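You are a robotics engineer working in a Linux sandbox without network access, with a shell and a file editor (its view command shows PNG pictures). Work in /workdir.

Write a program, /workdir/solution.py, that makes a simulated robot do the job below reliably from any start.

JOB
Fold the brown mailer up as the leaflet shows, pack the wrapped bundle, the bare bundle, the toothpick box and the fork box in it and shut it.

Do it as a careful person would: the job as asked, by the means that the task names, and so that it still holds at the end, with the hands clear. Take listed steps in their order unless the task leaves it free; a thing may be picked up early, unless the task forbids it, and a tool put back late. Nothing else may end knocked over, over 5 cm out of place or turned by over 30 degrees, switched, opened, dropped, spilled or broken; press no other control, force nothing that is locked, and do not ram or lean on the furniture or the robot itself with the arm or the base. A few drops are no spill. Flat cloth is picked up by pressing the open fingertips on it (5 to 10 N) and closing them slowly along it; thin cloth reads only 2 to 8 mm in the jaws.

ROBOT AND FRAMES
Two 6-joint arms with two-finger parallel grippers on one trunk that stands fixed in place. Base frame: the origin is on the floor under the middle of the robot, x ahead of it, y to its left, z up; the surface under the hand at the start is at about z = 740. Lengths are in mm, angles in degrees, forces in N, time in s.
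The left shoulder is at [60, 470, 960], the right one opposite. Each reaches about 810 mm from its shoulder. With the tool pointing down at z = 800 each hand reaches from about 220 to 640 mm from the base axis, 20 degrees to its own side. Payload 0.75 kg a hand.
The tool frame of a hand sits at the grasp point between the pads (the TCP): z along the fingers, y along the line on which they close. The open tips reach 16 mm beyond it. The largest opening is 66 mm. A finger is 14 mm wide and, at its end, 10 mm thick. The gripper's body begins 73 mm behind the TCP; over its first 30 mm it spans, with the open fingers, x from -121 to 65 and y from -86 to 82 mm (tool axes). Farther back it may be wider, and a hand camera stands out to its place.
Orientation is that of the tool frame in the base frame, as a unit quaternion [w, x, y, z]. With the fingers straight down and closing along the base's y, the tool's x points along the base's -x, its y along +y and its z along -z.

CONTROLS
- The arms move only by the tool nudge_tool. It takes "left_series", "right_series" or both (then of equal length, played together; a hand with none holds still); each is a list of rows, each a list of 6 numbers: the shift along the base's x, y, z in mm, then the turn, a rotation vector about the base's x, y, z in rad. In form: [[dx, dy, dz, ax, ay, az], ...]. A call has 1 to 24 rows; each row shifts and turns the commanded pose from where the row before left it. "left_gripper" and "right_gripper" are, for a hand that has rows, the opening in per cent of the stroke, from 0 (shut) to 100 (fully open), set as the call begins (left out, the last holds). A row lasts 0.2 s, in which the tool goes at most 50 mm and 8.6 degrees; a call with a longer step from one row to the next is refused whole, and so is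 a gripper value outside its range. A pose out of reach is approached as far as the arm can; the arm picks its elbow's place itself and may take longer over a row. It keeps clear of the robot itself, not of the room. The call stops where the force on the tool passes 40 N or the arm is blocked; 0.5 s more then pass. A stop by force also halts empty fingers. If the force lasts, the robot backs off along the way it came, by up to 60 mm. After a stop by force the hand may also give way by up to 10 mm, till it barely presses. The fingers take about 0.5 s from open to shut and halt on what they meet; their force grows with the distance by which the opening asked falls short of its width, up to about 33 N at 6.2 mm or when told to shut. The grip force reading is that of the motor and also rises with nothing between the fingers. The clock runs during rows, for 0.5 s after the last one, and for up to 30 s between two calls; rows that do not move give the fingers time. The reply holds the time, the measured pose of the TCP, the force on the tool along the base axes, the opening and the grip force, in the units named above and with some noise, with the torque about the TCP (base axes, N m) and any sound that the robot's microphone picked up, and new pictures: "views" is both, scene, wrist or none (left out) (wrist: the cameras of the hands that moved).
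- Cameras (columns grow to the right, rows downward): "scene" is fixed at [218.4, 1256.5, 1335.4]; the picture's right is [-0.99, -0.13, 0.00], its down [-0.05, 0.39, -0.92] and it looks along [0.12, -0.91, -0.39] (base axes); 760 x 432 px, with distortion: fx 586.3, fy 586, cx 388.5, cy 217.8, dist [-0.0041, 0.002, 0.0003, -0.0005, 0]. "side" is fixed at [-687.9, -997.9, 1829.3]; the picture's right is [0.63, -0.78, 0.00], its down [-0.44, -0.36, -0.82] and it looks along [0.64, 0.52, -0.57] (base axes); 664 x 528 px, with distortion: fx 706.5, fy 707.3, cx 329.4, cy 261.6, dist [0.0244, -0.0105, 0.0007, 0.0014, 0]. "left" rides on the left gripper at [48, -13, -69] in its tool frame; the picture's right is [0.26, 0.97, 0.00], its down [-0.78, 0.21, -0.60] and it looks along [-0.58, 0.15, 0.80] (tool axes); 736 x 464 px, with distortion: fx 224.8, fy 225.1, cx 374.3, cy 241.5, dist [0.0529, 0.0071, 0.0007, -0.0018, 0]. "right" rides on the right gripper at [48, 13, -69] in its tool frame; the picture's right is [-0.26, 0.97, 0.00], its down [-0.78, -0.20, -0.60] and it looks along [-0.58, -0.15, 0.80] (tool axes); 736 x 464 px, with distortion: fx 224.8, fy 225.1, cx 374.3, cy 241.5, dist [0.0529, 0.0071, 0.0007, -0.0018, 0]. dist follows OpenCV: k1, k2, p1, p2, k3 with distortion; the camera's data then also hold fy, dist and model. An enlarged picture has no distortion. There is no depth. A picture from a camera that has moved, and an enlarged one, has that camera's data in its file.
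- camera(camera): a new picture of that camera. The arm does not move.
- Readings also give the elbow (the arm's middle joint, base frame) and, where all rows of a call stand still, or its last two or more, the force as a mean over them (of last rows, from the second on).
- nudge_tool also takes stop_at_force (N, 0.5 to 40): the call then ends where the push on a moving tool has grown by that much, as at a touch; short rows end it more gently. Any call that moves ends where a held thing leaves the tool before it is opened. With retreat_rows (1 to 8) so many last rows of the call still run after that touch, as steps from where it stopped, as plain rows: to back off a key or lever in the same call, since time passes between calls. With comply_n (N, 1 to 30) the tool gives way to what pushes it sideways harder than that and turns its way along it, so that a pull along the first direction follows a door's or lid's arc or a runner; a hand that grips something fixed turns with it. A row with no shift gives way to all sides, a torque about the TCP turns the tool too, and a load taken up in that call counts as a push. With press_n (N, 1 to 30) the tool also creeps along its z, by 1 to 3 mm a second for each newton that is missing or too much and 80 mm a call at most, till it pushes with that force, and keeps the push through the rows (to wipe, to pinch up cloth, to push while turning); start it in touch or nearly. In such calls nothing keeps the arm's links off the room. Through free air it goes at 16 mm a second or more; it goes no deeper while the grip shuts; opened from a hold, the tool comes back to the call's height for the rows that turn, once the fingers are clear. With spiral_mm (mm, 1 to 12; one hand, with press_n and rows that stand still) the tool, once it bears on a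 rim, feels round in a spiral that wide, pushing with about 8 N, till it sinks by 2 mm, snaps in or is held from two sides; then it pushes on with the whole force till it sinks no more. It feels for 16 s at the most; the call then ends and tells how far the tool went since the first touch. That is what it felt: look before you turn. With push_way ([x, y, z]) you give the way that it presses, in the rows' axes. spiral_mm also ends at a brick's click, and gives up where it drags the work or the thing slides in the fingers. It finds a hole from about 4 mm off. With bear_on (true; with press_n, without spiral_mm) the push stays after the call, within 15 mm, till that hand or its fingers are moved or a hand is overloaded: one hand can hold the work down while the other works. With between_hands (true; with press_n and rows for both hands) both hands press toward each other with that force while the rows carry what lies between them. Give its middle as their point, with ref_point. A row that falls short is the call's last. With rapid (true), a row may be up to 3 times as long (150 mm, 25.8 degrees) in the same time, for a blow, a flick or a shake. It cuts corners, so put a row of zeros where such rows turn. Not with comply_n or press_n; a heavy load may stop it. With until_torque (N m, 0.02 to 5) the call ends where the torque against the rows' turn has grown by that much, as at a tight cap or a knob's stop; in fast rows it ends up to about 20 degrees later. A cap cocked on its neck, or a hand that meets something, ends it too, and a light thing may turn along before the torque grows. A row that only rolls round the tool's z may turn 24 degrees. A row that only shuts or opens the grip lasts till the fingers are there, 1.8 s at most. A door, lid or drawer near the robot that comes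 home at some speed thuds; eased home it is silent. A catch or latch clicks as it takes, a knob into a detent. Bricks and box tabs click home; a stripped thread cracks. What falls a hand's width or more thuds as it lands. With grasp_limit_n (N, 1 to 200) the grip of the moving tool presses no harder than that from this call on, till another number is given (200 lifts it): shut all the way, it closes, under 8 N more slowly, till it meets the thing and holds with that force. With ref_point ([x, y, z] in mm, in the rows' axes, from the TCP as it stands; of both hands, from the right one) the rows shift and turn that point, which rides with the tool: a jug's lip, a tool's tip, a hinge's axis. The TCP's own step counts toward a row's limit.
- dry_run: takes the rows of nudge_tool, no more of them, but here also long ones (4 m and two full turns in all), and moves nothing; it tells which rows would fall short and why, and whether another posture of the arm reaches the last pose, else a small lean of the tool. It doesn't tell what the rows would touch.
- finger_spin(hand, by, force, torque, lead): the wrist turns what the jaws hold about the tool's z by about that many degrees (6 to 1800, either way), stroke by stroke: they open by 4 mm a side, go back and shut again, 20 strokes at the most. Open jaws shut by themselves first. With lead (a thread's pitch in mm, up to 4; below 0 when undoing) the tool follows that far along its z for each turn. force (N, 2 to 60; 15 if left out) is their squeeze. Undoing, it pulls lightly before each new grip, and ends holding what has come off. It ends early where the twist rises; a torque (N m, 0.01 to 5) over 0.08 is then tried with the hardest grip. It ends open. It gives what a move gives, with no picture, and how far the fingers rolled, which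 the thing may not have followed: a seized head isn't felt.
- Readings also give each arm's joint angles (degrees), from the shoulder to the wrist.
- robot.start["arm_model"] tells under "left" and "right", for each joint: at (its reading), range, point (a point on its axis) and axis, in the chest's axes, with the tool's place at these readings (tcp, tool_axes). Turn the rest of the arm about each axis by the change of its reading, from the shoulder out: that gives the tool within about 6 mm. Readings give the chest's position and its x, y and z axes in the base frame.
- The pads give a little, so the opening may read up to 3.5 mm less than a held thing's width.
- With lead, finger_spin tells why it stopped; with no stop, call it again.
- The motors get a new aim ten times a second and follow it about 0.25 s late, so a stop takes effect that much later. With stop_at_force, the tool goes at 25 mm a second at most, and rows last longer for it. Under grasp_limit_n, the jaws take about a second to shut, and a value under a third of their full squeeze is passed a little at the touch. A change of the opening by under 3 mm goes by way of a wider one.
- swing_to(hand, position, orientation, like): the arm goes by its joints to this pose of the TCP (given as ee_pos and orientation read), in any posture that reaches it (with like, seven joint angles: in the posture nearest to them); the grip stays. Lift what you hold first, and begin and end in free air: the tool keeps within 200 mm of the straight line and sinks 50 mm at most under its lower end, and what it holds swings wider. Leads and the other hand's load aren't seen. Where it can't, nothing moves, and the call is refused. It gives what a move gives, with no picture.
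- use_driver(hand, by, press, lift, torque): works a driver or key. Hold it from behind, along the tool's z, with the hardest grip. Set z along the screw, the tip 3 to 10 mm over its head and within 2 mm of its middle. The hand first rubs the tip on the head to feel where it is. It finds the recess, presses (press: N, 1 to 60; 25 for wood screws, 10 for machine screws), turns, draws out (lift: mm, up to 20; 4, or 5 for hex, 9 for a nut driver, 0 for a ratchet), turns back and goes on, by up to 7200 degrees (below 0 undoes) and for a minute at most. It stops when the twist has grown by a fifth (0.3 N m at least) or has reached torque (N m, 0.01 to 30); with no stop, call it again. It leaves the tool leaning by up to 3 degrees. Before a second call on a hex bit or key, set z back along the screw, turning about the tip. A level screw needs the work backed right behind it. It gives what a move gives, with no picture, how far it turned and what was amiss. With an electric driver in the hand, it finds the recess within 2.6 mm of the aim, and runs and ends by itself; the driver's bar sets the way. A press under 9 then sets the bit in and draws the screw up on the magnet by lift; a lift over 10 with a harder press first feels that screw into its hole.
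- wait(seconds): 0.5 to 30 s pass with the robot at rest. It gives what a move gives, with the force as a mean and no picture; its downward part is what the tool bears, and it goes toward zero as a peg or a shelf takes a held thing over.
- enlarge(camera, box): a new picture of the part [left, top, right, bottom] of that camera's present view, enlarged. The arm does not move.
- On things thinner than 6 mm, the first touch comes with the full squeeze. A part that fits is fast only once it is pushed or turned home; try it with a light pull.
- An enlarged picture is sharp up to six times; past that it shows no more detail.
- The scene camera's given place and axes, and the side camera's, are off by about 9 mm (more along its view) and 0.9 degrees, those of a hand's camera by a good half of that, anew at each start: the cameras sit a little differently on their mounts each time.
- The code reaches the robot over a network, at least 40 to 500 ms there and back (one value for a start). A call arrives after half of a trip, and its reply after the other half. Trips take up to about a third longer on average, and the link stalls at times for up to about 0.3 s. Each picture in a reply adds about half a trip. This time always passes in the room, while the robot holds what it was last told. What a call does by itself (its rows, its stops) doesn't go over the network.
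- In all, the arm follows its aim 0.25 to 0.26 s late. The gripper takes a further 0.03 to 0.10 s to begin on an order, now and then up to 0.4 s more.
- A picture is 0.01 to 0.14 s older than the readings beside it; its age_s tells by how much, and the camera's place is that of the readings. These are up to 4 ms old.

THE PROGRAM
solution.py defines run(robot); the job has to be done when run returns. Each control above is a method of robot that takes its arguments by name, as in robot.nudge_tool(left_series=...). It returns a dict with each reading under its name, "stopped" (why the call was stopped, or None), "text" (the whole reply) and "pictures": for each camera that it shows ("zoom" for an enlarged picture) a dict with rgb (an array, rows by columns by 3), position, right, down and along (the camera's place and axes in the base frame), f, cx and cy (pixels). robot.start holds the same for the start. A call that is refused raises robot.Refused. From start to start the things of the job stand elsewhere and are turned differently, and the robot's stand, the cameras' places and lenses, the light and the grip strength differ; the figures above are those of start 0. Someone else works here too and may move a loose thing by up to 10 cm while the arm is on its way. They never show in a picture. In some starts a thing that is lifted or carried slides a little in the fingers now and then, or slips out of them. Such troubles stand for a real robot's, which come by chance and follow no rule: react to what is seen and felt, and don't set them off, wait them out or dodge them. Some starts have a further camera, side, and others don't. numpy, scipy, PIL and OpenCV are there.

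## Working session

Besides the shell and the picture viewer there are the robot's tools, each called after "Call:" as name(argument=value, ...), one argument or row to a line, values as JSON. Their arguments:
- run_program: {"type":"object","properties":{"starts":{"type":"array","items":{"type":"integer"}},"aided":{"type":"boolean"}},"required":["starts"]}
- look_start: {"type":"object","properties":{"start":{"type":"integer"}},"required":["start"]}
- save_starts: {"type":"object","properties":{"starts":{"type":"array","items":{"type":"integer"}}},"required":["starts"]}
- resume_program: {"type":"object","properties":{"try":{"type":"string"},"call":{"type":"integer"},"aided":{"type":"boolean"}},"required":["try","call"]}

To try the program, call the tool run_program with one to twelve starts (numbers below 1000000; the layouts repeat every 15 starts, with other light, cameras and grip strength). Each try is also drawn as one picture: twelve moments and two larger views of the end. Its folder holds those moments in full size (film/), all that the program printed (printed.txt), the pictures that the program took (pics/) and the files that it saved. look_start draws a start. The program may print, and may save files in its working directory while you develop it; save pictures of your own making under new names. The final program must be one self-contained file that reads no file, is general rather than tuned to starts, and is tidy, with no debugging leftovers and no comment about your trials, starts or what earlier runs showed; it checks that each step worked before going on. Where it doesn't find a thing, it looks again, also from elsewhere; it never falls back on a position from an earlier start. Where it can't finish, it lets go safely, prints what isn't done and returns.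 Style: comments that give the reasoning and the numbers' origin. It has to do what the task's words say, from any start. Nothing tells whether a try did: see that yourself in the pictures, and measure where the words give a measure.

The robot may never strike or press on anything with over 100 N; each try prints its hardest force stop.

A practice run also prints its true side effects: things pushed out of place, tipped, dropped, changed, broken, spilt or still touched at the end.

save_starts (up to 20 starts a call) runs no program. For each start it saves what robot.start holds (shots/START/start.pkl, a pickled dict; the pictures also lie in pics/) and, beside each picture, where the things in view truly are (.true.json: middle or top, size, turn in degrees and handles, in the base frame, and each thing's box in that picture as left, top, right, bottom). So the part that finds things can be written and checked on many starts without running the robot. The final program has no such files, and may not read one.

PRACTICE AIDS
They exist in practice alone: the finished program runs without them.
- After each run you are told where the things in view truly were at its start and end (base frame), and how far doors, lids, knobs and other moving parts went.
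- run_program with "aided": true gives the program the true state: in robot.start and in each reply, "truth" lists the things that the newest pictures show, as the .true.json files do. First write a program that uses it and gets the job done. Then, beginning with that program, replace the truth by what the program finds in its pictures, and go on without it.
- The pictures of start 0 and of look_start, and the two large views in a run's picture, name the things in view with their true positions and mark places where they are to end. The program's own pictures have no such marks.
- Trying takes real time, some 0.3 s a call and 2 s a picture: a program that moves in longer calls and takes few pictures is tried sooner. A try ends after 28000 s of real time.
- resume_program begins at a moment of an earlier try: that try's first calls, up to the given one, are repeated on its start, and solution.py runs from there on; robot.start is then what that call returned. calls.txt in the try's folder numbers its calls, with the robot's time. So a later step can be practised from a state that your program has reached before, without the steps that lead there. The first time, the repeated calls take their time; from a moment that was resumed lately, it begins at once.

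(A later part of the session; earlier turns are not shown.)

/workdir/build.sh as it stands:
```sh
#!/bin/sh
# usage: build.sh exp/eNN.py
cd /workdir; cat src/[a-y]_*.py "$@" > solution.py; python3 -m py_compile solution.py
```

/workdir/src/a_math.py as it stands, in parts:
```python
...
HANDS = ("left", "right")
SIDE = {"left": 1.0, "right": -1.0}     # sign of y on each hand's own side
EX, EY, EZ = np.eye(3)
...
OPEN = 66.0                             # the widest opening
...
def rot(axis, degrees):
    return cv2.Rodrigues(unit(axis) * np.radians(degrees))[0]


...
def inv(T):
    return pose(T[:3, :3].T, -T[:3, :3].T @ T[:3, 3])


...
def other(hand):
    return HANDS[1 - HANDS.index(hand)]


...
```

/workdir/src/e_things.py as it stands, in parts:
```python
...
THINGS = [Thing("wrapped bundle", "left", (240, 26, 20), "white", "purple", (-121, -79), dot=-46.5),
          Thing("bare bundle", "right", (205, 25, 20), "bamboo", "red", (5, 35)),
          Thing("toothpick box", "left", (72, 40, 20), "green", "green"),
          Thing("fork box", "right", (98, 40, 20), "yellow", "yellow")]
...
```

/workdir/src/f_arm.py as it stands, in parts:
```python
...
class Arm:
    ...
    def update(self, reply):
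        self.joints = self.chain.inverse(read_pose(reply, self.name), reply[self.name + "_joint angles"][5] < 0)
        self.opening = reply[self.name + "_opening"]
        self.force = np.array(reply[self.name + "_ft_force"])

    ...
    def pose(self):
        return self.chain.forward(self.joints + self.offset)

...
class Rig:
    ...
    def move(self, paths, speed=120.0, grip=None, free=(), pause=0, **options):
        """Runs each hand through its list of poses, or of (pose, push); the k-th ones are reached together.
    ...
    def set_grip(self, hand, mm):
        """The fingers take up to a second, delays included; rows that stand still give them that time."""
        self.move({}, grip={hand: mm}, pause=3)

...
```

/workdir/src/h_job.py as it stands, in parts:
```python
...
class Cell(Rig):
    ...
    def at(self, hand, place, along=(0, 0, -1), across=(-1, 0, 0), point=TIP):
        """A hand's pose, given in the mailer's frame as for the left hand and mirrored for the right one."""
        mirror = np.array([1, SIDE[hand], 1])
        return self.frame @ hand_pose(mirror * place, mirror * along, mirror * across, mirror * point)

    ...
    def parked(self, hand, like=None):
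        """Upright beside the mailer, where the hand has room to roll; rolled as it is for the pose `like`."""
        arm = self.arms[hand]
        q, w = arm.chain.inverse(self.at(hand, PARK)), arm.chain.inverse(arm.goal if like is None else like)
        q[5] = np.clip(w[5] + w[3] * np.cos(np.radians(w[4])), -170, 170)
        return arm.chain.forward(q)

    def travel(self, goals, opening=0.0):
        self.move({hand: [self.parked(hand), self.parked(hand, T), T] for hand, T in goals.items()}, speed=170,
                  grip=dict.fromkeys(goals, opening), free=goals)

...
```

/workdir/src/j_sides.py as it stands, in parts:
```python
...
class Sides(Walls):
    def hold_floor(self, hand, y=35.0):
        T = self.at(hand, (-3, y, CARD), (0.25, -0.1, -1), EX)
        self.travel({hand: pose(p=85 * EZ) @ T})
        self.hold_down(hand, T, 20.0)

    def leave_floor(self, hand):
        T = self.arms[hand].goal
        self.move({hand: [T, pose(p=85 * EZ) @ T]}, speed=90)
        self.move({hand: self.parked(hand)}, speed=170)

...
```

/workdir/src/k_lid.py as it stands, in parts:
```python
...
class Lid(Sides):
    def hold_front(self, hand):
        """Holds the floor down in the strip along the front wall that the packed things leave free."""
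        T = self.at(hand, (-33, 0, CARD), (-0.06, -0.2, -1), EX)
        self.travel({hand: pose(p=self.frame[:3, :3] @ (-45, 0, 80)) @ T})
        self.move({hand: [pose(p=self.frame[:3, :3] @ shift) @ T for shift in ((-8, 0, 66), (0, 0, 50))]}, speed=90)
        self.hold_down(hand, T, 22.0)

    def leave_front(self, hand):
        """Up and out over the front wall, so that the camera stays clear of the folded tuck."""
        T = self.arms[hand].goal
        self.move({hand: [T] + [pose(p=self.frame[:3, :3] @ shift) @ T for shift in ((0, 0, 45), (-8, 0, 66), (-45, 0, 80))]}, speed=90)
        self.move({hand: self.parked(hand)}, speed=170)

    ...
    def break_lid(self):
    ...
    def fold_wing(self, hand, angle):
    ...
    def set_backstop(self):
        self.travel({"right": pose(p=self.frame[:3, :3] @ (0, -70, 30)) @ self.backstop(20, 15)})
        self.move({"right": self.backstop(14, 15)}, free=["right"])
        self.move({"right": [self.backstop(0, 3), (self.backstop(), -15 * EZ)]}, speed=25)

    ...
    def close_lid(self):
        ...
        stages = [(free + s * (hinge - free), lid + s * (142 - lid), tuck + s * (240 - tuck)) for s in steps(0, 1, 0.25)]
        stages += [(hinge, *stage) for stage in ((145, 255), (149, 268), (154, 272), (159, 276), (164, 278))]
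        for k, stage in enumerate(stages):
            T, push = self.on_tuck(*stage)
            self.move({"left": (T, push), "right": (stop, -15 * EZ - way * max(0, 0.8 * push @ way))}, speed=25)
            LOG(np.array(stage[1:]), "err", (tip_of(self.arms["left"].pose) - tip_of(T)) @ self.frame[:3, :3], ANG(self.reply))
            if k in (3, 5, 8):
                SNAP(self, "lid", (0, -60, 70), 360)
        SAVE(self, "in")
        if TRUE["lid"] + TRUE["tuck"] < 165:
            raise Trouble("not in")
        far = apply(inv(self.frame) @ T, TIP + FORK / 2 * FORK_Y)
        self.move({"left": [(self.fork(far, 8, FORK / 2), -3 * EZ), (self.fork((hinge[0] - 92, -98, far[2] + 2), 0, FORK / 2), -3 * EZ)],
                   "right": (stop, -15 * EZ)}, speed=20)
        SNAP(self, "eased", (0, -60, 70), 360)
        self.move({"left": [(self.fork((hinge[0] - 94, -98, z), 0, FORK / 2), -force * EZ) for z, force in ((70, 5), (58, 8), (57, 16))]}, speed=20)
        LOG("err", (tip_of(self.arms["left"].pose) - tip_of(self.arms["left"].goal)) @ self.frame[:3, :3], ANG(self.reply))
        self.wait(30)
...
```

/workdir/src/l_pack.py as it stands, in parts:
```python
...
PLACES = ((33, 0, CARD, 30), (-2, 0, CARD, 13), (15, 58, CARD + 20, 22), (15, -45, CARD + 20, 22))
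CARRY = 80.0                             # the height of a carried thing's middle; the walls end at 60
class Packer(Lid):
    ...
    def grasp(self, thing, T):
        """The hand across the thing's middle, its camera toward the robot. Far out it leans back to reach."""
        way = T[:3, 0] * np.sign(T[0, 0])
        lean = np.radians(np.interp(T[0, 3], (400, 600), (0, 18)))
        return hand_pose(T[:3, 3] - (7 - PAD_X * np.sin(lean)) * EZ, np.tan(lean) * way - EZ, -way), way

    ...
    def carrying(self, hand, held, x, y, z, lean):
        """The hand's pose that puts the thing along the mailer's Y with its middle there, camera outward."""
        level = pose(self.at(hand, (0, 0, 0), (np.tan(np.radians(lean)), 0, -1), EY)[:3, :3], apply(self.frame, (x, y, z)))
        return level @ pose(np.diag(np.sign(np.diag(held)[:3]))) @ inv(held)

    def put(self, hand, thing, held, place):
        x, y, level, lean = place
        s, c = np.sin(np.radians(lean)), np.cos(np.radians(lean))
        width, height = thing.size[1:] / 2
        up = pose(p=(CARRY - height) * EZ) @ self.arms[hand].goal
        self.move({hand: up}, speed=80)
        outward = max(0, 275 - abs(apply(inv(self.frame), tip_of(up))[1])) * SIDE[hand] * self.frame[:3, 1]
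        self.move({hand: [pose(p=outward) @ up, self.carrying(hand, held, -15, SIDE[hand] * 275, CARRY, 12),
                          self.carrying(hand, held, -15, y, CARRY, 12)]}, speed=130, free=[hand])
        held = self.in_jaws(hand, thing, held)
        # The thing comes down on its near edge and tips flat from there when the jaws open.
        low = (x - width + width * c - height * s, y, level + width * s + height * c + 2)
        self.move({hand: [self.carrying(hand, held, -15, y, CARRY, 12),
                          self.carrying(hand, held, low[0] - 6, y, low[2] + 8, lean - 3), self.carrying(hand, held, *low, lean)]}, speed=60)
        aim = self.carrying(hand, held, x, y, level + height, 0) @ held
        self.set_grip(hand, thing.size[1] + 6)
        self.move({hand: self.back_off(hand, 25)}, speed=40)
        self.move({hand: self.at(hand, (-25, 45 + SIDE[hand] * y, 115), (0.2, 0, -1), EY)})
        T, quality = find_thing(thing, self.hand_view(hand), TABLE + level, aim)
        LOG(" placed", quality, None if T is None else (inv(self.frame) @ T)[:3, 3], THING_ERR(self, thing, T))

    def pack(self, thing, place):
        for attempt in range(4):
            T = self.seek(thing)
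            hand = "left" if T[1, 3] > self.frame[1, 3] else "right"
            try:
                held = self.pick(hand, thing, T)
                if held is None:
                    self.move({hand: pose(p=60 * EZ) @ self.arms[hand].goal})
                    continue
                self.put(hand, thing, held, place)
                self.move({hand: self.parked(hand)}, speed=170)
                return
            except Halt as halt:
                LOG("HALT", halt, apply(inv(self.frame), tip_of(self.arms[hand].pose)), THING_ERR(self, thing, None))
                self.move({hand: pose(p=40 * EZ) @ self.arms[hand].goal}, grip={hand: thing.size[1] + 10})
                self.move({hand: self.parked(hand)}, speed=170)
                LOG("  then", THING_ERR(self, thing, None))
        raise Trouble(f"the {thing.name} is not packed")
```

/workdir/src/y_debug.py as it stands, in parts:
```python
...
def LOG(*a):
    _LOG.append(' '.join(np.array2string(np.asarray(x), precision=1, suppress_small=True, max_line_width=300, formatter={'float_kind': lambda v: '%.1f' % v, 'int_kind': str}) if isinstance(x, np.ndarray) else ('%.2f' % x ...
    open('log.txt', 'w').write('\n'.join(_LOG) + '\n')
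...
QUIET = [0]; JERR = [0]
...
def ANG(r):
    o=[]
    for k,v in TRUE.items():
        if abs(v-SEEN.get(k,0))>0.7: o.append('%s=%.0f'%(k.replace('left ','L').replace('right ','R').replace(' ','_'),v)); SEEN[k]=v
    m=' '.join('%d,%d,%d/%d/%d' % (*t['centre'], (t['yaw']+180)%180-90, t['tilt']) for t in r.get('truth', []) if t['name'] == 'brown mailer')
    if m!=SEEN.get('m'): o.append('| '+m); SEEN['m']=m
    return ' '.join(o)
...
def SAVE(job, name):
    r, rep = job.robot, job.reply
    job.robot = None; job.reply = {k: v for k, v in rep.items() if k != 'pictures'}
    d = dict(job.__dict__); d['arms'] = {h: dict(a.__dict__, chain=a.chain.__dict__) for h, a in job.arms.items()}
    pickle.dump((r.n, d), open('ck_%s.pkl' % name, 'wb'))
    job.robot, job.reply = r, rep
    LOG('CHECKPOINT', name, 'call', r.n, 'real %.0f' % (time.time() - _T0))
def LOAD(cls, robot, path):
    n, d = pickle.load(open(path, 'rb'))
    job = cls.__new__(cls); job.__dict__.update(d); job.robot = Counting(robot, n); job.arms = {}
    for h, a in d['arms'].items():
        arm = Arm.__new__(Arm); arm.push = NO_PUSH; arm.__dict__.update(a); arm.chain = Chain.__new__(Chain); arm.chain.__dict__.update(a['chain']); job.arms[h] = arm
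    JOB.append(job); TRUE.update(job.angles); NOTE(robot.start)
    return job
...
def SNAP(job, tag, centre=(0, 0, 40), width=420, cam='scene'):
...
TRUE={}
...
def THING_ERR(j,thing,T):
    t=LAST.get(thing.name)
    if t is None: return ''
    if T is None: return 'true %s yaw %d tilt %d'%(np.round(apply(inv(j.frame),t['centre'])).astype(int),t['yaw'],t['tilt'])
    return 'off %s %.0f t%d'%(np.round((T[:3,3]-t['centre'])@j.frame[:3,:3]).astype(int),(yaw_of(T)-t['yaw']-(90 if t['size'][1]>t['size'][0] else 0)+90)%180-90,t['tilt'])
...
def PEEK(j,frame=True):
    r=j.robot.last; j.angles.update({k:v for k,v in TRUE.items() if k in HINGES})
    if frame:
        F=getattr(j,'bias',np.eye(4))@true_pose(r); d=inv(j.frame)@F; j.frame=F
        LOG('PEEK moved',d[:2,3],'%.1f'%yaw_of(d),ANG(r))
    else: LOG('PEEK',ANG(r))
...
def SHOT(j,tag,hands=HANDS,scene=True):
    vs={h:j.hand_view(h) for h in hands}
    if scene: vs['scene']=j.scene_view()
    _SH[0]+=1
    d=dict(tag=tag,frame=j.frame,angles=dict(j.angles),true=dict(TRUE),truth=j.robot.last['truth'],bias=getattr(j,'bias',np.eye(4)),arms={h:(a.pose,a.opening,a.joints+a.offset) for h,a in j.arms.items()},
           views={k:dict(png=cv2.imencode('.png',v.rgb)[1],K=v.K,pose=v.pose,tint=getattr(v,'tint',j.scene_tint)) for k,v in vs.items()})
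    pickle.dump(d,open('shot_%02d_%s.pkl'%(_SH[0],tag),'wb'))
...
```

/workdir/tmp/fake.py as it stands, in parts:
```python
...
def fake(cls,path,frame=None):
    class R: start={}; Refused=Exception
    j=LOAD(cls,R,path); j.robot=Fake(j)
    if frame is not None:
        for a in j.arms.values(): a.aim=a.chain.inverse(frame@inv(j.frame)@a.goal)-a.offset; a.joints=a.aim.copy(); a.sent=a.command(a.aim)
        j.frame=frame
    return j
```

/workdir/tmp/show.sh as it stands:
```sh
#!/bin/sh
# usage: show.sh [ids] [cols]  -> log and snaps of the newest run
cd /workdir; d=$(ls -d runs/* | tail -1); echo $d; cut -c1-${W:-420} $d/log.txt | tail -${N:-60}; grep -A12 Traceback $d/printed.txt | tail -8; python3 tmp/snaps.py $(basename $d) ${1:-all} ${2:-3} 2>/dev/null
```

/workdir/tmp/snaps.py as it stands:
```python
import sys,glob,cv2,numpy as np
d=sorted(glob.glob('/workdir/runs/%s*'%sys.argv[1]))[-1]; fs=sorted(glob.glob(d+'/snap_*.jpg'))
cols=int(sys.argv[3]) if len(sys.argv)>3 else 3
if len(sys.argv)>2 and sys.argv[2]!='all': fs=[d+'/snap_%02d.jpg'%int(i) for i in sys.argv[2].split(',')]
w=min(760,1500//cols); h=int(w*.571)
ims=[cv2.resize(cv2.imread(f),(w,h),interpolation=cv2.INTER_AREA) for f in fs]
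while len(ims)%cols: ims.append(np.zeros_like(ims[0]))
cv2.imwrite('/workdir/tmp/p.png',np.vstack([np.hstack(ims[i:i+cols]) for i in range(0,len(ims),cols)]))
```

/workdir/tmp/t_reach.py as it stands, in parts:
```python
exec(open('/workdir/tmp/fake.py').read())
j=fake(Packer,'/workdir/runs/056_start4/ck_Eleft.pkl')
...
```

View /workdir/tmp/p.png

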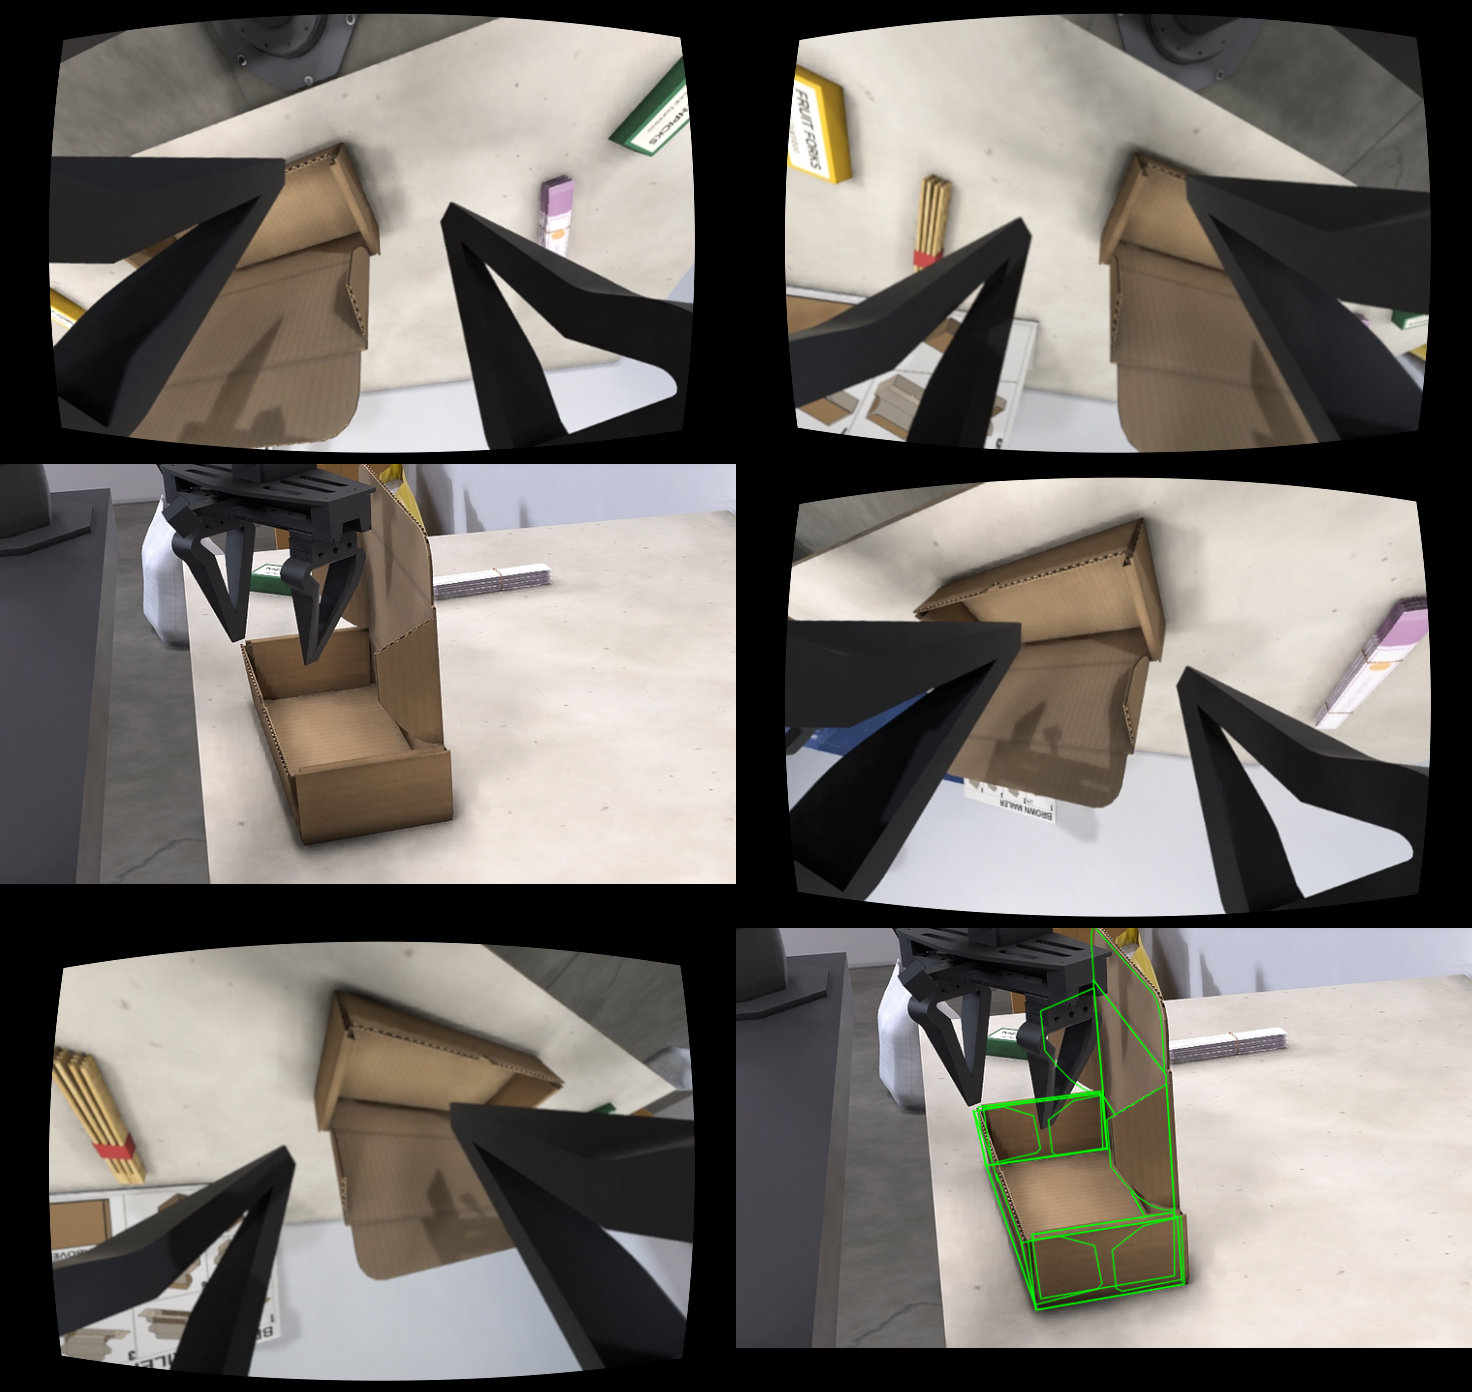

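```bash
cd /workdir; cat > exp/e31.py <<'EOF'


def go(robot):
    j=LOAD(Packer,robot,'/workdir/runs/070_start4/ck_wings.pkl'); QUIET[0]=1; ANG(robot.start)
    j.travel({'left':j.at('left',(-75,0,165),(0.4,0,-1),(-1,0.2,0))}); SHOT(j,'wingsmid',['left'],False)
    j.move({'left':j.parked('left')},speed=170)
    j.hold_floor('left'); j.fold_wing('right',146); j.move({'right':j.parked('right')},speed=170); j.leave_floor('left'); PEEK(j)
    SHOT(j,'parked'); SAVE(j,'wings')
    for thing,place in zip(THINGS,PLACES):
        j.pack(thing,place); PEEK(j); SNAP(j,thing.name,(0,0,60),420)
    SAVE(j,'packed')
    j.travel({h:j.at(h,(-70,150,170),(0.4,-0.4,-1),(-1,0.7,0)) for h in HANDS},OPEN); SHOT(j,'packed')
    LOG('END',*[THING_ERR(j,t,None) for t in THINGS],'real %.0f'%(time.time()-_T0))
EOF
./build.sh exp/e31.py
```

```text
(no output)
```

Call:
resume_program(
  try="070_start4",
  call=232,
  aided=true,
)

```text
start 4: the program ran to its end; ended at 1046 s after 80 calls; force stops 0; side effects: none; picture: runs/071_start4/film.png
truly, at the start (base frame, mm): brown mailer middle [379.0, 57.0, 741.0], turned -99.0 degrees; wrapped bundle middle [453.0, 365.0, 750.0], turned -85.0 degrees; brown mailer inside top [383.0, 56.0, 743.0], turned -99.0 degrees; bare bundle middle [526.0, -305.0, 750.0], turned -96.0 degrees; toothpick box middle [355.0, 471.0, 750.0], turned -35.0 degrees; fork box middle [414.0, -402.0, 750.0], turned -6.0 degrees; brown mailer right wall top middle [347.0, -138.0, 741.0], turned to 0.0 degrees (shut 90.0, open 0.0); brown mailer right inner wall middle [342.0, -169.0, 741.0], turned to 0.0 degrees (shut 90.0, open 0.0); brown mailer right outer wall middle [352.0, -107.0, 741.0], turned to 0.0 degrees (shut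 90.0, open 0.0); brown mailer left front ear middle [323.0, 226.0, 741.0], turned to -0.0 degrees (shut 90.0, open 0.0); brown mailer left outer wall middle [406.0, 221.0, 741.0], turned to 0.0 degrees (shut 90.0, open 0.0); brown mailer right front ear middle [272.0, -86.0, 741.0], turned to -0.0 degrees (shut 90.0, open 0.0); brown mailer left wall top middle [411.0, 252.0, 741.0], turned to 0.0 degrees (shut 90.0, open 0.0); brown mailer left inner wall middle [416.0, 283.0, 741.0], turned to 0.0 degrees (shut 90.0, open 0.0); brown mailer right back ear middle [435.0, -113.0, 741.0], turned to 0.0 degrees (shut 90.0, open 0.0); brown mailer left back ear middle [486.0, 200.0, 741.0], turned to 0.0 degrees (shut 90.0, open 0.0)
truly, at the end (base frame, mm): brown mailer middle [638.0, 149.0, 741.0], turned -59.0 degrees; wrapped bundle middle [604.0, 136.0, 753.0], turned -147.0 degrees; brown mailer inside top [641.0, 151.0, 743.0], turned -59.0 degrees; bare bundle middle [526.0, -305.0, 750.0], turned -96.0 degrees; toothpick box middle [355.0, 471.0, 750.0], turned -35.0 degrees; fork box middle [414.0, -402.0, 750.0], turned -6.0 degrees; brown mailer left lid wing middle [582.0, 264.0, 839.0], turned to 85.7 degrees (shut 90.0, open 0.0); brown mailer left wall top middle [569.0, 264.0, 798.0], turned to 92.9 degrees (shut 90.0, open 0.0); brown mailer left outer wall middle [567.0, 267.0, 770.0], turned to 89.5 degrees (shut 90.0, open 0.0); brown mailer left inner wall middle [571.0, 261.0, 770.0], turned to 86.4 degrees (shut 90.0, open 0.0)
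truly, parts that move: brown mailer right wall top turns from 90 (shut) to 0 (open) degrees: 0 at the start, 0 to 79.5 on the way, 77.7 at the end; brown mailer right inner wall turns from 90 (shut) to 0 (open) degrees: 0 at the start, 0 to 101.4 on the way, 101.4 at the end; brown mailer right outer wall turns from 90 (shut) to 0 (open) degrees: 0 at the start, 0 to 90.4 on the way, 89.6 at the end; brown mailer left front ear turns from 90 (shut) to 0 (open) degrees: -0 at the start, -0 to 90 on the way, 89.4 at the end; brown mailer left outer wall turns from 90 (shut) to 0 (open) degrees: 0 at the start, 0 to 90.4 on the way, 89.5 at the end; brown mailer right front ear turns from 90 (shut) to 0 (open) degrees: -0 at the start, -0 to 90 on the way, 89.5 at the end; brown mailer left wall top turns from 90 (shut) to 0 (open) degrees: 0 at the start, 0 to 93.2 on the way, 92.9 at the end; brown mailer left inner wall turns from 90 (shut) to 0 (open) degrees: 0 at the start, 0 to 93 on the way, 86.4 at the end
```

```bash
cd /workdir; tmp/show.sh all 2
```

```text
runs/071_start4
right wing 146 Rwing=140 back=88
PEEK moved [-0.3 1.0] -0.2 Rwing=83 | 361,34,741/3/0
CHECKPOINT wings call 252 real 214
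seek wrapped bundle left 0.84 off [3 1 0] -0 t0
 look 0 0.88 off [1 2 0] 0 t0
 look 1 0.79 off [-1  3  0] 0 t0
  NEAR pack:put:1362 #262 L fing/left wing 0@26/32; L fing2/left wing 0@26/32
 in jaws 0.81 [-0.3 -0.0 12.1] 0.39 off [ 4  2 -1] -1 t12
  NEAR pack:put:1367 #265 L rail/lid 2@10/11
  #266 t=962.4 L [27.5 -19.0 46.9] err [-0.7 -18.6 30.1] F [0 0 0] op 32.1 R [-50.0 -254.8 117.8] err [-1.0 1.3 2.8] F [2 3 -2] | 369,-40,741/3/0 left hand out of reach, approached as far as the arm can: row 1 (row 1: the arm can't take that pose from this posture; short by 0.0 mm and 4.0 degrees)
HALT an arm fell short [27.5 -19.0 46.9] true [ 22 -17  47] yaw -168 tilt 18
  NEAR go:pack:1391 #268 L pad/left wing 3@4/9; L fing/left wing 4@4/9
  then true [-23 220  47] yaw -152 tilt 18
seek wrapped bundle left 0.78 off [  0  -8 -35] 3 t17
 look 0 0.77 off [ 34 -46 -65] 1 t3
 look 0 0.69 off [ 22 -40 -51] -1 t5
 look 0 0.72 off [ -7 -44 -33] -9 t16
  NEAR pack:pick:1322 #277 L pad/lid 0@25/35; L fing/lid 0@26/35; L fing2/tuck 0@27/35; L rail/tuck 0@33/35
 look 0 0.65 off [ -5  64 -33] -9 t15
  NEAR pack:pick:1322 #280 L rail/tuck 0@0/28; L cube/tuck 0@3/28; L pad/lid 0@2/28; L fing/lid 0@2/28; L fing2/tuck 0@2/28; L pad/left wing 3@24/28; L fing/tuck 0@24/28
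 look 0 0.61 off [ 43  13 -32] -8 t15
  NEAR pack:pick:1322 #283 L rail/tuck 0@0/25; L fing/tuck 0@2/25; L fing2/tuck 0@2/25; L fing/lid 0@3/25; L fing2/lid 0@3/25; L pad/left wing 0@14/25; L plate/tuck 0@6/25; L cube/tuck 0@15/25; L pad/lid 0@11/25; L fing/left wing 0@14/25; L fing2/left wing 0@15/25; L rail/lid 0@13/25; L pad/back 0@17/25; L cube/lid 0@18/25; L motor/tuck 1@20/25; L plate/lid 0@21/25; L motor/lid 0@22/25
 look 1 0.07 off [-47 328 -31] 11 t15
seek wrapped bundle left 0.42 off [ 55  18 -29] 34 t14
seek wrapped bundle right 0.00 true [139 140  39] yaw -139 tilt 14
seek wrapped bundle left 0.71 off [ 36 -27 -29] -7 t14
 look 0 0.00 true [247  89  13] yaw -147 tilt 0
seek wrapped bundle left 0.00 true [248  88  13] yaw -147 tilt 0
seek wrapped bundle right 0.00 true [248  88  13] yaw -147 tilt 0
seek wrapped bundle left 0.00 true [248  88  13] yaw -147 tilt 0
seek wrapped bundle right 0.00 true [248  88  13] yaw -147 tilt 0
seek wrapped bundle left 0.17 off [69 79 -3] 76 t0
seek wrapped bundle right 0.00 true [248  88  13] yaw -147 tilt 0
seek wrapped bundle left 0.00 true [248  88  13] yaw -147 tilt 0
seek wrapped bundle right 0.00 true [248  88  13] yaw -147 tilt 0
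TROUBLE the wrapped bundle is nowhere to be seen
SNAP 1 trouble Ltop=93 Linner=86 back=91 lid=25 tuck=12 | 638,149,741/31/0 L [-0.7 6.7 -20.9] op66.1 R [-0.1 0.7 -1.3] op66.1
```

```bash
cd /workdir
python3 - <<'EOF'
s=open('src/l_pack.py').read()
s=s.replace('''self.carrying(hand, held, -15, SIDE[hand] * 275, CARRY, 12),
                          self.carrying(hand, held, -15, y, CARRY, 12)]}''','''self.carrying(hand, held, -45, SIDE[hand] * 275, CARRY, 12),
                          self.carrying(hand, held, -45, y, CARRY, 12)]}''')
s=s.replace("self.at(hand, (-25, 45 + SIDE[hand] * y, 115), (0.2, 0, -1), EY)","self.at(hand, (-45, 45 + SIDE[hand] * y, 115), (0.2, 0, -1), EY)")
open('src/l_pack.py','w').write(s)
EOF
cat > tmp/t2.py <<'EOF'
exec(open('/workdir/tmp/fake.py').read())
def find_thing(thing,view,level,guess=None): return guess,0.9
def THING_ERR(*a): return ''
Packer.hand_view=lambda s,h:None
Packer.in_jaws=lambda s,h,t,held:held
for back in (84,91):
  j=fake(Packer,'/workdir/runs/071_start4/ck_wings.pkl'); TRUE.update({'back':back,'left wing':92,'right wing':92})
  for th,pl in zip(THINGS,PLACES):
    print(back,th.name); h=th.hand
    T=pose(rot(EZ,5),(470,SIDE[h]*320,750)); G=j.grasp(th,T)[0]
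    j.move({h:pose(p=100*EZ)@G}); j.move({h:G},speed=50); j.set_grip(h,th.size[1])
    j.put(h,th,inv(G)@T,pl); j.move({h:j.parked(h)},speed=170)
EOF
python3 tmp/t2.py
```

```text
84 wrapped bundle
  NEAR <module>:put:81 #8 L rail/front 4@12/13
 placed 0.9 [33.  0. 13.] 
84 bare bundle
 placed 0.9 [-2.  0. 13.] 
84 toothpick box
 placed 0.9 [15. 58. 33.] 
84 fork box
 placed 0.9 [ 15. -45.  33.] 
91 wrapped bundle
  NEAR <module>:put:81 #8 L rail/tuck 2@4/13; L rail/lid 0@7/13
  NEAR <module>:put:85 #10 L rail/lid 0@0/4
 placed 0.9 [33.  0. 13.] 
91 bare bundle
  NEAR <module>:put:81 #19 R rail/tuck 3@2/10; R rail/lid 0@4/10
  NEAR <module>:put:85 #21 R rail/lid 0@0/4
 placed 0.9 [-2.  0. 13.] 
91 toothpick box
  NEAR <module>:put:81 #30 L rail/tuck 1@3/9; L rail/lid 0@4/9
  NEAR <module>:put:85 #32 L rail/lid 0@0/4; L rail/tuck 5@3/4
 placed 0.9 [15. 58. 33.] 
91 fork box
  NEAR <module>:put:81 #41 R rail/tuck 1@3/9; R rail/lid 0@4/9
  NEAR <module>:put:85 #43 R rail/lid 0@0/4; R rail/tuck 5@3/4
 placed 0.9 [ 15. -45.  33.] 
```

```bash
cd /workdir
python3 - <<'EOF'
s=open('src/l_pack.py').read()
s=s.replace("-45, SIDE[hand] * 275","-25, SIDE[hand] * 275").replace("held, -45, y, CARRY","held, -25, y, CARRY").replace("held, -15, y, CARRY, 12)","held, -25, y, CARRY, 12)")
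s=s.replace("(-45, 45 + SIDE[hand] * y, 115)","(-30, 45 + SIDE[hand] * y, 115)")
s=s.replace('''                LOG("HALT", halt,''','''                raise
                LOG("HALT", halt,''')
open('src/l_pack.py','w').write(s)
s=open('src/k_lid.py').read()
s=s.replace('''        SAVE(self, "in")
''','')
open('src/k_lid.py','w').write(s)
EOF
cat > exp/e32.py <<'EOF'


def go(robot):
    j=LOAD(Packer,robot,'/workdir/runs/070_start4/ck_slid.pkl'); QUIET[0]=1; ANG(robot.start)
    def shot(tag):
        j.travel({h:j.at(h,(-70,150,170),(0.4,-0.4,-1),(-1,0.7,0)) for h in HANDS},OPEN); SHOT(j,tag); PEEK(j)
        j.move({h:j.parked(h) for h in HANDS},speed=170)
    for thing,place in zip(THINGS,PLACES):
        j.pack(thing,place); PEEK(j); SNAP(j,thing.name,(0,0,60),420)
    shot('packed'); SAVE(j,'packed')
    LOG('END',*[THING_ERR(j,t,None) for t in THINGS],'real %.0f'%(time.time()-_T0))
    for h in ('right','left'):
        j.hold_front(other(h)); j.fold_wing(h,138); j.move({h:j.parked(h)},speed=170); j.leave_front(other(h)); PEEK(j)
    shot('wings'); SAVE(j,'wings')
    j.set_backstop(); j.break_lid()
    j.move({'left':j.at('left',(-50,240,190))}); SHOT(j,'broken'); PEEK(j); SAVE(j,'broken')
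    j.close_lid(); LOG(ANG(j.reply))
    j.move({h:j.parked(h) for h in HANDS}); shot('shut'); SAVE(j,'shut')
    LOG('END',*[THING_ERR(j,t,None) for t in THINGS],'real %.0f'%(time.time()-_T0))
EOF
./build.sh exp/e32.py
```

```text
(no output)
```

Call:
resume_program(
  try="070_start4",
  call=203,
  aided=true,
)

```text
start 4: the program ran to its end; ended at 1142 s after 163 calls; force stops 0; side effects: sample box front is still touched; sample box lid is still touched; picture: runs/072_start4/film.png
truly, at the start (base frame, mm): brown mailer middle [379.0, 57.0, 741.0], turned -99.0 degrees; wrapped bundle middle [453.0, 365.0, 750.0], turned -85.0 degrees; brown mailer inside top [383.0, 56.0, 743.0], turned -99.0 degrees; bare bundle middle [526.0, -305.0, 750.0], turned -96.0 degrees; toothpick box middle [355.0, 471.0, 750.0], turned -35.0 degrees; fork box middle [414.0, -402.0, 750.0], turned -6.0 degrees; brown mailer right wall top middle [347.0, -138.0, 741.0], turned to 0.0 degrees (shut 90.0, open 0.0); brown mailer right inner wall middle [342.0, -169.0, 741.0], turned to 0.0 degrees (shut 90.0, open 0.0); brown mailer right outer wall middle [352.0, -107.0, 741.0], turned to 0.0 degrees (shut 90.0, open 0.0); brown mailer left front ear middle [323.0, 226.0, 741.0], turned to -0.0 degrees (shut 90.0, open 0.0); brown mailer left outer wall middle [406.0, 221.0, 741.0], turned to 0.0 degrees (shut 90.0, open 0.0); brown mailer right front ear middle [272.0, -86.0, 741.0], turned to -0.0 degrees (shut 90.0, open 0.0); brown mailer left wall top middle [411.0, 252.0, 741.0], turned to 0.0 degrees (shut 90.0, open 0.0); brown mailer left inner wall middle [416.0, 283.0, 741.0], turned to 0.0 degrees (shut 90.0, open 0.0); brown mailer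 right back ear middle [435.0, -113.0, 741.0], turned to 0.0 degrees (shut 90.0, open 0.0); brown mailer left back ear middle [486.0, 200.0, 741.0], turned to 0.0 degrees (shut 90.0, open 0.0)
truly, at the end (base frame, mm): brown mailer middle [339.0, 28.0, 741.0], turned -88.0 degrees; wrapped bundle middle [378.0, 27.0, 753.0], turned -178.0 degrees; brown mailer inside top [343.0, 28.0, 743.0], turned -88.0 degrees; bare bundle middle [335.0, 23.0, 753.0], turned 2.0 degrees; toothpick box middle [349.0, 87.0, 773.0], turned -87.0 degrees; fork box middle [352.0, -18.0, 773.0], turned 91.0 degrees; brown mailer right wall top middle [343.0, -106.0, 799.0], turned to 77.6 degrees (shut 90.0, open 0.0); brown mailer right front ear middle [309.0, -107.0, 771.0], turned to 89.5 degrees (shut 90.0, open 0.0); brown mailer right lid wing middle [343.0, -98.0, 775.0], turned to 88.9 degrees (shut 90.0, open 0.0); brown mailer right inner wall middle [343.0, -102.0, 772.0], turned to 101.5 degrees (shut 90.0, open 0.0); brown mailer right outer wall middle [343.0, -109.0, 770.0], turned to 89.6 degrees (shut 90.0, open 0.0); brown mailer right back ear middle [373.0, -105.0, 768.0], turned to 89.5 degrees (shut 90.0, open 0.0); brown mailer lid middle [339.0, 28.0, 796.0], turned to 90.9 degrees (shut 90.0, open 0.0); brown mailer tuck flap middle [286.0, 27.0, 769.0], turned to 88.5 degrees (shut 90.0, open 0.0); brown mailer front wall middle [281.0, 26.0, 770.0], turned to 84.4 degrees (shut 90.0, open 0.0); brown mailer back wall middle [394.0, 30.0, 770.0], turned to 91.3 degrees (shut 90.0, open 0.0)
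truly, parts that move: brown mailer right wall top turns from 90 (shut) to 0 (open) degrees: 0 at the start, 0 to 79.5 on the way, 77.6 at the end; brown mailer right inner wall turns from 90 (shut) to 0 (open) degrees: 0 at the start, 0 to 101.5 on the way, 101.5 at the end; brown mailer right outer wall turns from 90 (shut) to 0 (open) degrees: 0 at the start, 0 to 90.4 on the way, 89.6 at the end; brown mailer left front ear turns from 90 (shut) to 0 (open) degrees: -0 at the start, -0 to 90 on the way, 89.4 at the end; brown mailer left outer wall turns from 90 (shut) to 0 (open) degrees: 0 at the start, 0 to 90.4 on the way, 89.5 at the end; brown mailer right front ear turns from 90 (shut) to 0 (open) degrees: -0 at the start, -0 to 90 on the way, 89.5 at the end; brown mailer left wall top turns from 90 (shut) to 0 (open) degrees: 0 at the start, 0 to 87.2 on the way, 86.3 at the end; brown mailer left inner wall turns from 90 (shut) to 0 (open) degrees: 0 at the start, 0 to 93 on the way, 93 at the end
```

```bash
cd /workdir; N=100 W=260 tmp/show.sh all 3
```

```text
runs/072_start4
seek wrapped bundle left 0.84 off [2 1 0] -0 t0
 look 0 0.88 off [1 2 0] 0 t0
 look 1 0.71 off [-1  2  0] 0 t0
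 in jaws 0.18 [-0.4 0.1 13.5] -0.54 off [ 5  2 -2] 0 t12
  NEAR pack:put:1366 #216 L rail/lid 6@9/11; L rail/front 3@10/11
 placed 0.71 [36.8 -4.3 13.0] off [ 6 -1  0] 1 t0
PEEK moved [-0.3 0.4] -0.0 | 361,32,741/3/0
SNAP 1 wrapped bundle  L [-0.7 -1.9 -1.5] op32.2 R [-1.8 -0.2 2.2] op0.2
seek bare bundle right 0.77 off [-1 -3  0] -0 t0
 look 0 0.74 off [ 0 -1  0] -1 t0
 look 1 0.73 off [0 0 0] -1 t0
 in jaws 0.83 [-1.5 -0.4 16.1] -3.15 off [ 4  5 -1] 0 t12
 placed 0.75 [-3.6 -2.5 13.0] off [5 3 0] -1 t0
PEEK moved [-1.4 -0.3] -0.5 | 360,32,741/3/0
SNAP 2 bare bundle  L [-1.1 -0.1 0.5] op32.2 R [0.0 -0.1 -1.9] op30.9
seek toothpick box left 0.90 off [2 1 0] -0 t0
 look 0 0.91 off [0 0 0] 0 t0
 look 1 0.92 off [0 1 0] 0 t0
 in jaws 0.93 [1.0 0.2 10.2] 1.87 off [ 4  1 -1] -0 t13
 placed 0.79 [12.6 56.4 33.0] off [ 4 -1  0] -0 t0
PEEK moved [0.0 0.0] 0.0 
SNAP 3 toothpick box  L [-0.4 -2.3 -0.3] op46.3 R [-0.6 -1.2 1.1] op30.9
seek fork box right 0.76 off [ 0 -2  0] -1 t0
 look 0 0.85 off [-1  0  0] -1 t0
 look 1 0.93 off [-1  0  0] -0 t0
 in jaws 0.98 [1.2 -0.1 11.0] 0.30 off [3 2 1] 0 t12
 placed 0.86 [13.1 -44.8 33.0] off [4 4 0] -1 t0
PEEK moved [0.0 0.0] 0.0 
SNAP 4 fork box  L [-0.7 -0.5 2.0] op46.3 R [1.2 3.1 -0.2] op46.2
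PEEK moved [0.0 0.0] 0.0 
CHECKPOINT packed call 283 real 187
END true [37 -3 13] yaw -176 tilt 0 true [-7 -6 13] yaw 2 tilt 0 true [ 9 58 33] yaw -86 tilt 0 true [ 10 -49  33] yaw 93 tilt 0 real 187
right wing 138 Rtop=78 Rwing=148 Rinner=101 back=87 lid=-4 | 360,33,741/3/0
PEEK moved [-0.6 1.0] 0.2 Rwing=88 lid=-0 | 359,33,741/3/0
left wing 138 Ltop=86 Lwing=158 Linner=93 back=90 lid=-4 | 360,33,741/3/0
PEEK moved [0.0 0.0] -0.0 Rtop=78 Lwing=95 Rinner=101 lid=-1 | 359,33,741/3/0
PEEK moved [0.0 0.0] -0.0 
CHECKPOINT wings call 320 real 351
  NEAR go:set_backstop:1241 #323 R d405/table 22@8/9
pinch 1.80 lid=-0 tuck=-2
break 21.43 [0.8 -1.3 -1.4] tuck=78 | 359,32,741/3/0
break 26.86 [1.2 -1.3 -1.4] back=91
break 32.29 [1.9 -1.3 -0.8] back=91
break 37.71 [1.2 -1.4 -0.7] 
break 43.14 [1.9 -1.4 -0.6] | 360,33,742/3/0
break 48.57 [1.8 -1.1 -1.2] | 360,33,741/3/0
break 54.00 [2.0 -1.1 -0.9] 
SNAP 5 let go tuck=45 | 359,34,741/3/0 L [0.9 -1.8 0.6] op21.6 R [-0.8 -1.6 -1.6] op0.0
PEEK moved [-0.6 1.0] -0.1 lid=31
CHECKPOINT broken call 347 real 445
[127.4 185.3] err [-7.6 -1.5 -7.1] lid=42 tuck=52 | 360,34,741/4/0
[132.2 203.6] err [-7.8 -1.6 -5.7] lid=46 tuck=63 | 361,34,741/4/0
[137.1 221.8] err [-6.6 -1.8 -1.7] lid=48 tuck=74 | 361,34,742/4/0
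[142.0 240.0] err [-4.5 -1.5 0.9] lid=49 tuck=93
SNAP 6 lid tuck=94 L [-4.5 -1.5 0.9] op42.9 R [-0.7 -1.5 -1.5] op0.0
[145 255] err [-1.2 -1.0 1.6] lid=51 tuck=107
[149 268] err [2.0 -0.9 4.6] lid=53 tuck=119 | 361,34,741/4/0
SNAP 7 lid  L [2.0 -0.9 4.6] op42.9 R [-0.7 -1.4 -1.5] op0.0
[154 272] err [5.0 -0.5 5.7] lid=56 tuck=124 | 362,34,742/4/0
[159 276] err [8.7 0.4 5.3] lid=55 tuck=125 | 362,34,741/4/0
[164 278] err [11.7 0.7 8.6] lid=58 tuck=128
SNAP 8 lid  L [11.7 0.7 8.6] op43.0 R [-0.7 -1.4 -1.4] op0.0
SNAP 9 eased lid=60 tuck=108 | 339,29,741/2/0 L [8.0 -1.0 9.6] op43.5 R [-0.7 -1.6 -1.6] op0.0
  #365 t=1142.0 L [-50.4 -99.6 58.5] err [-0.6 -1.6 1.5] F [4 -8 3] op 41.5 R [71.6 -105.6 4.9] err [-0.6 -1.7 -1.6] F [8 4 2] STOPPED stopped in row 8 (left hand): the held thing left the tool; the commanded pose is now the measured one lid=91 tuck=88 | 339,2
TROUBLE stopped in row 8 (left hand): the held thing left the tool; the commanded pose is now the measured one
SNAP 10 trouble  L [0.0 0.0 0.0] op41.5 R [0.0 0.0 0.0] op0.0
```

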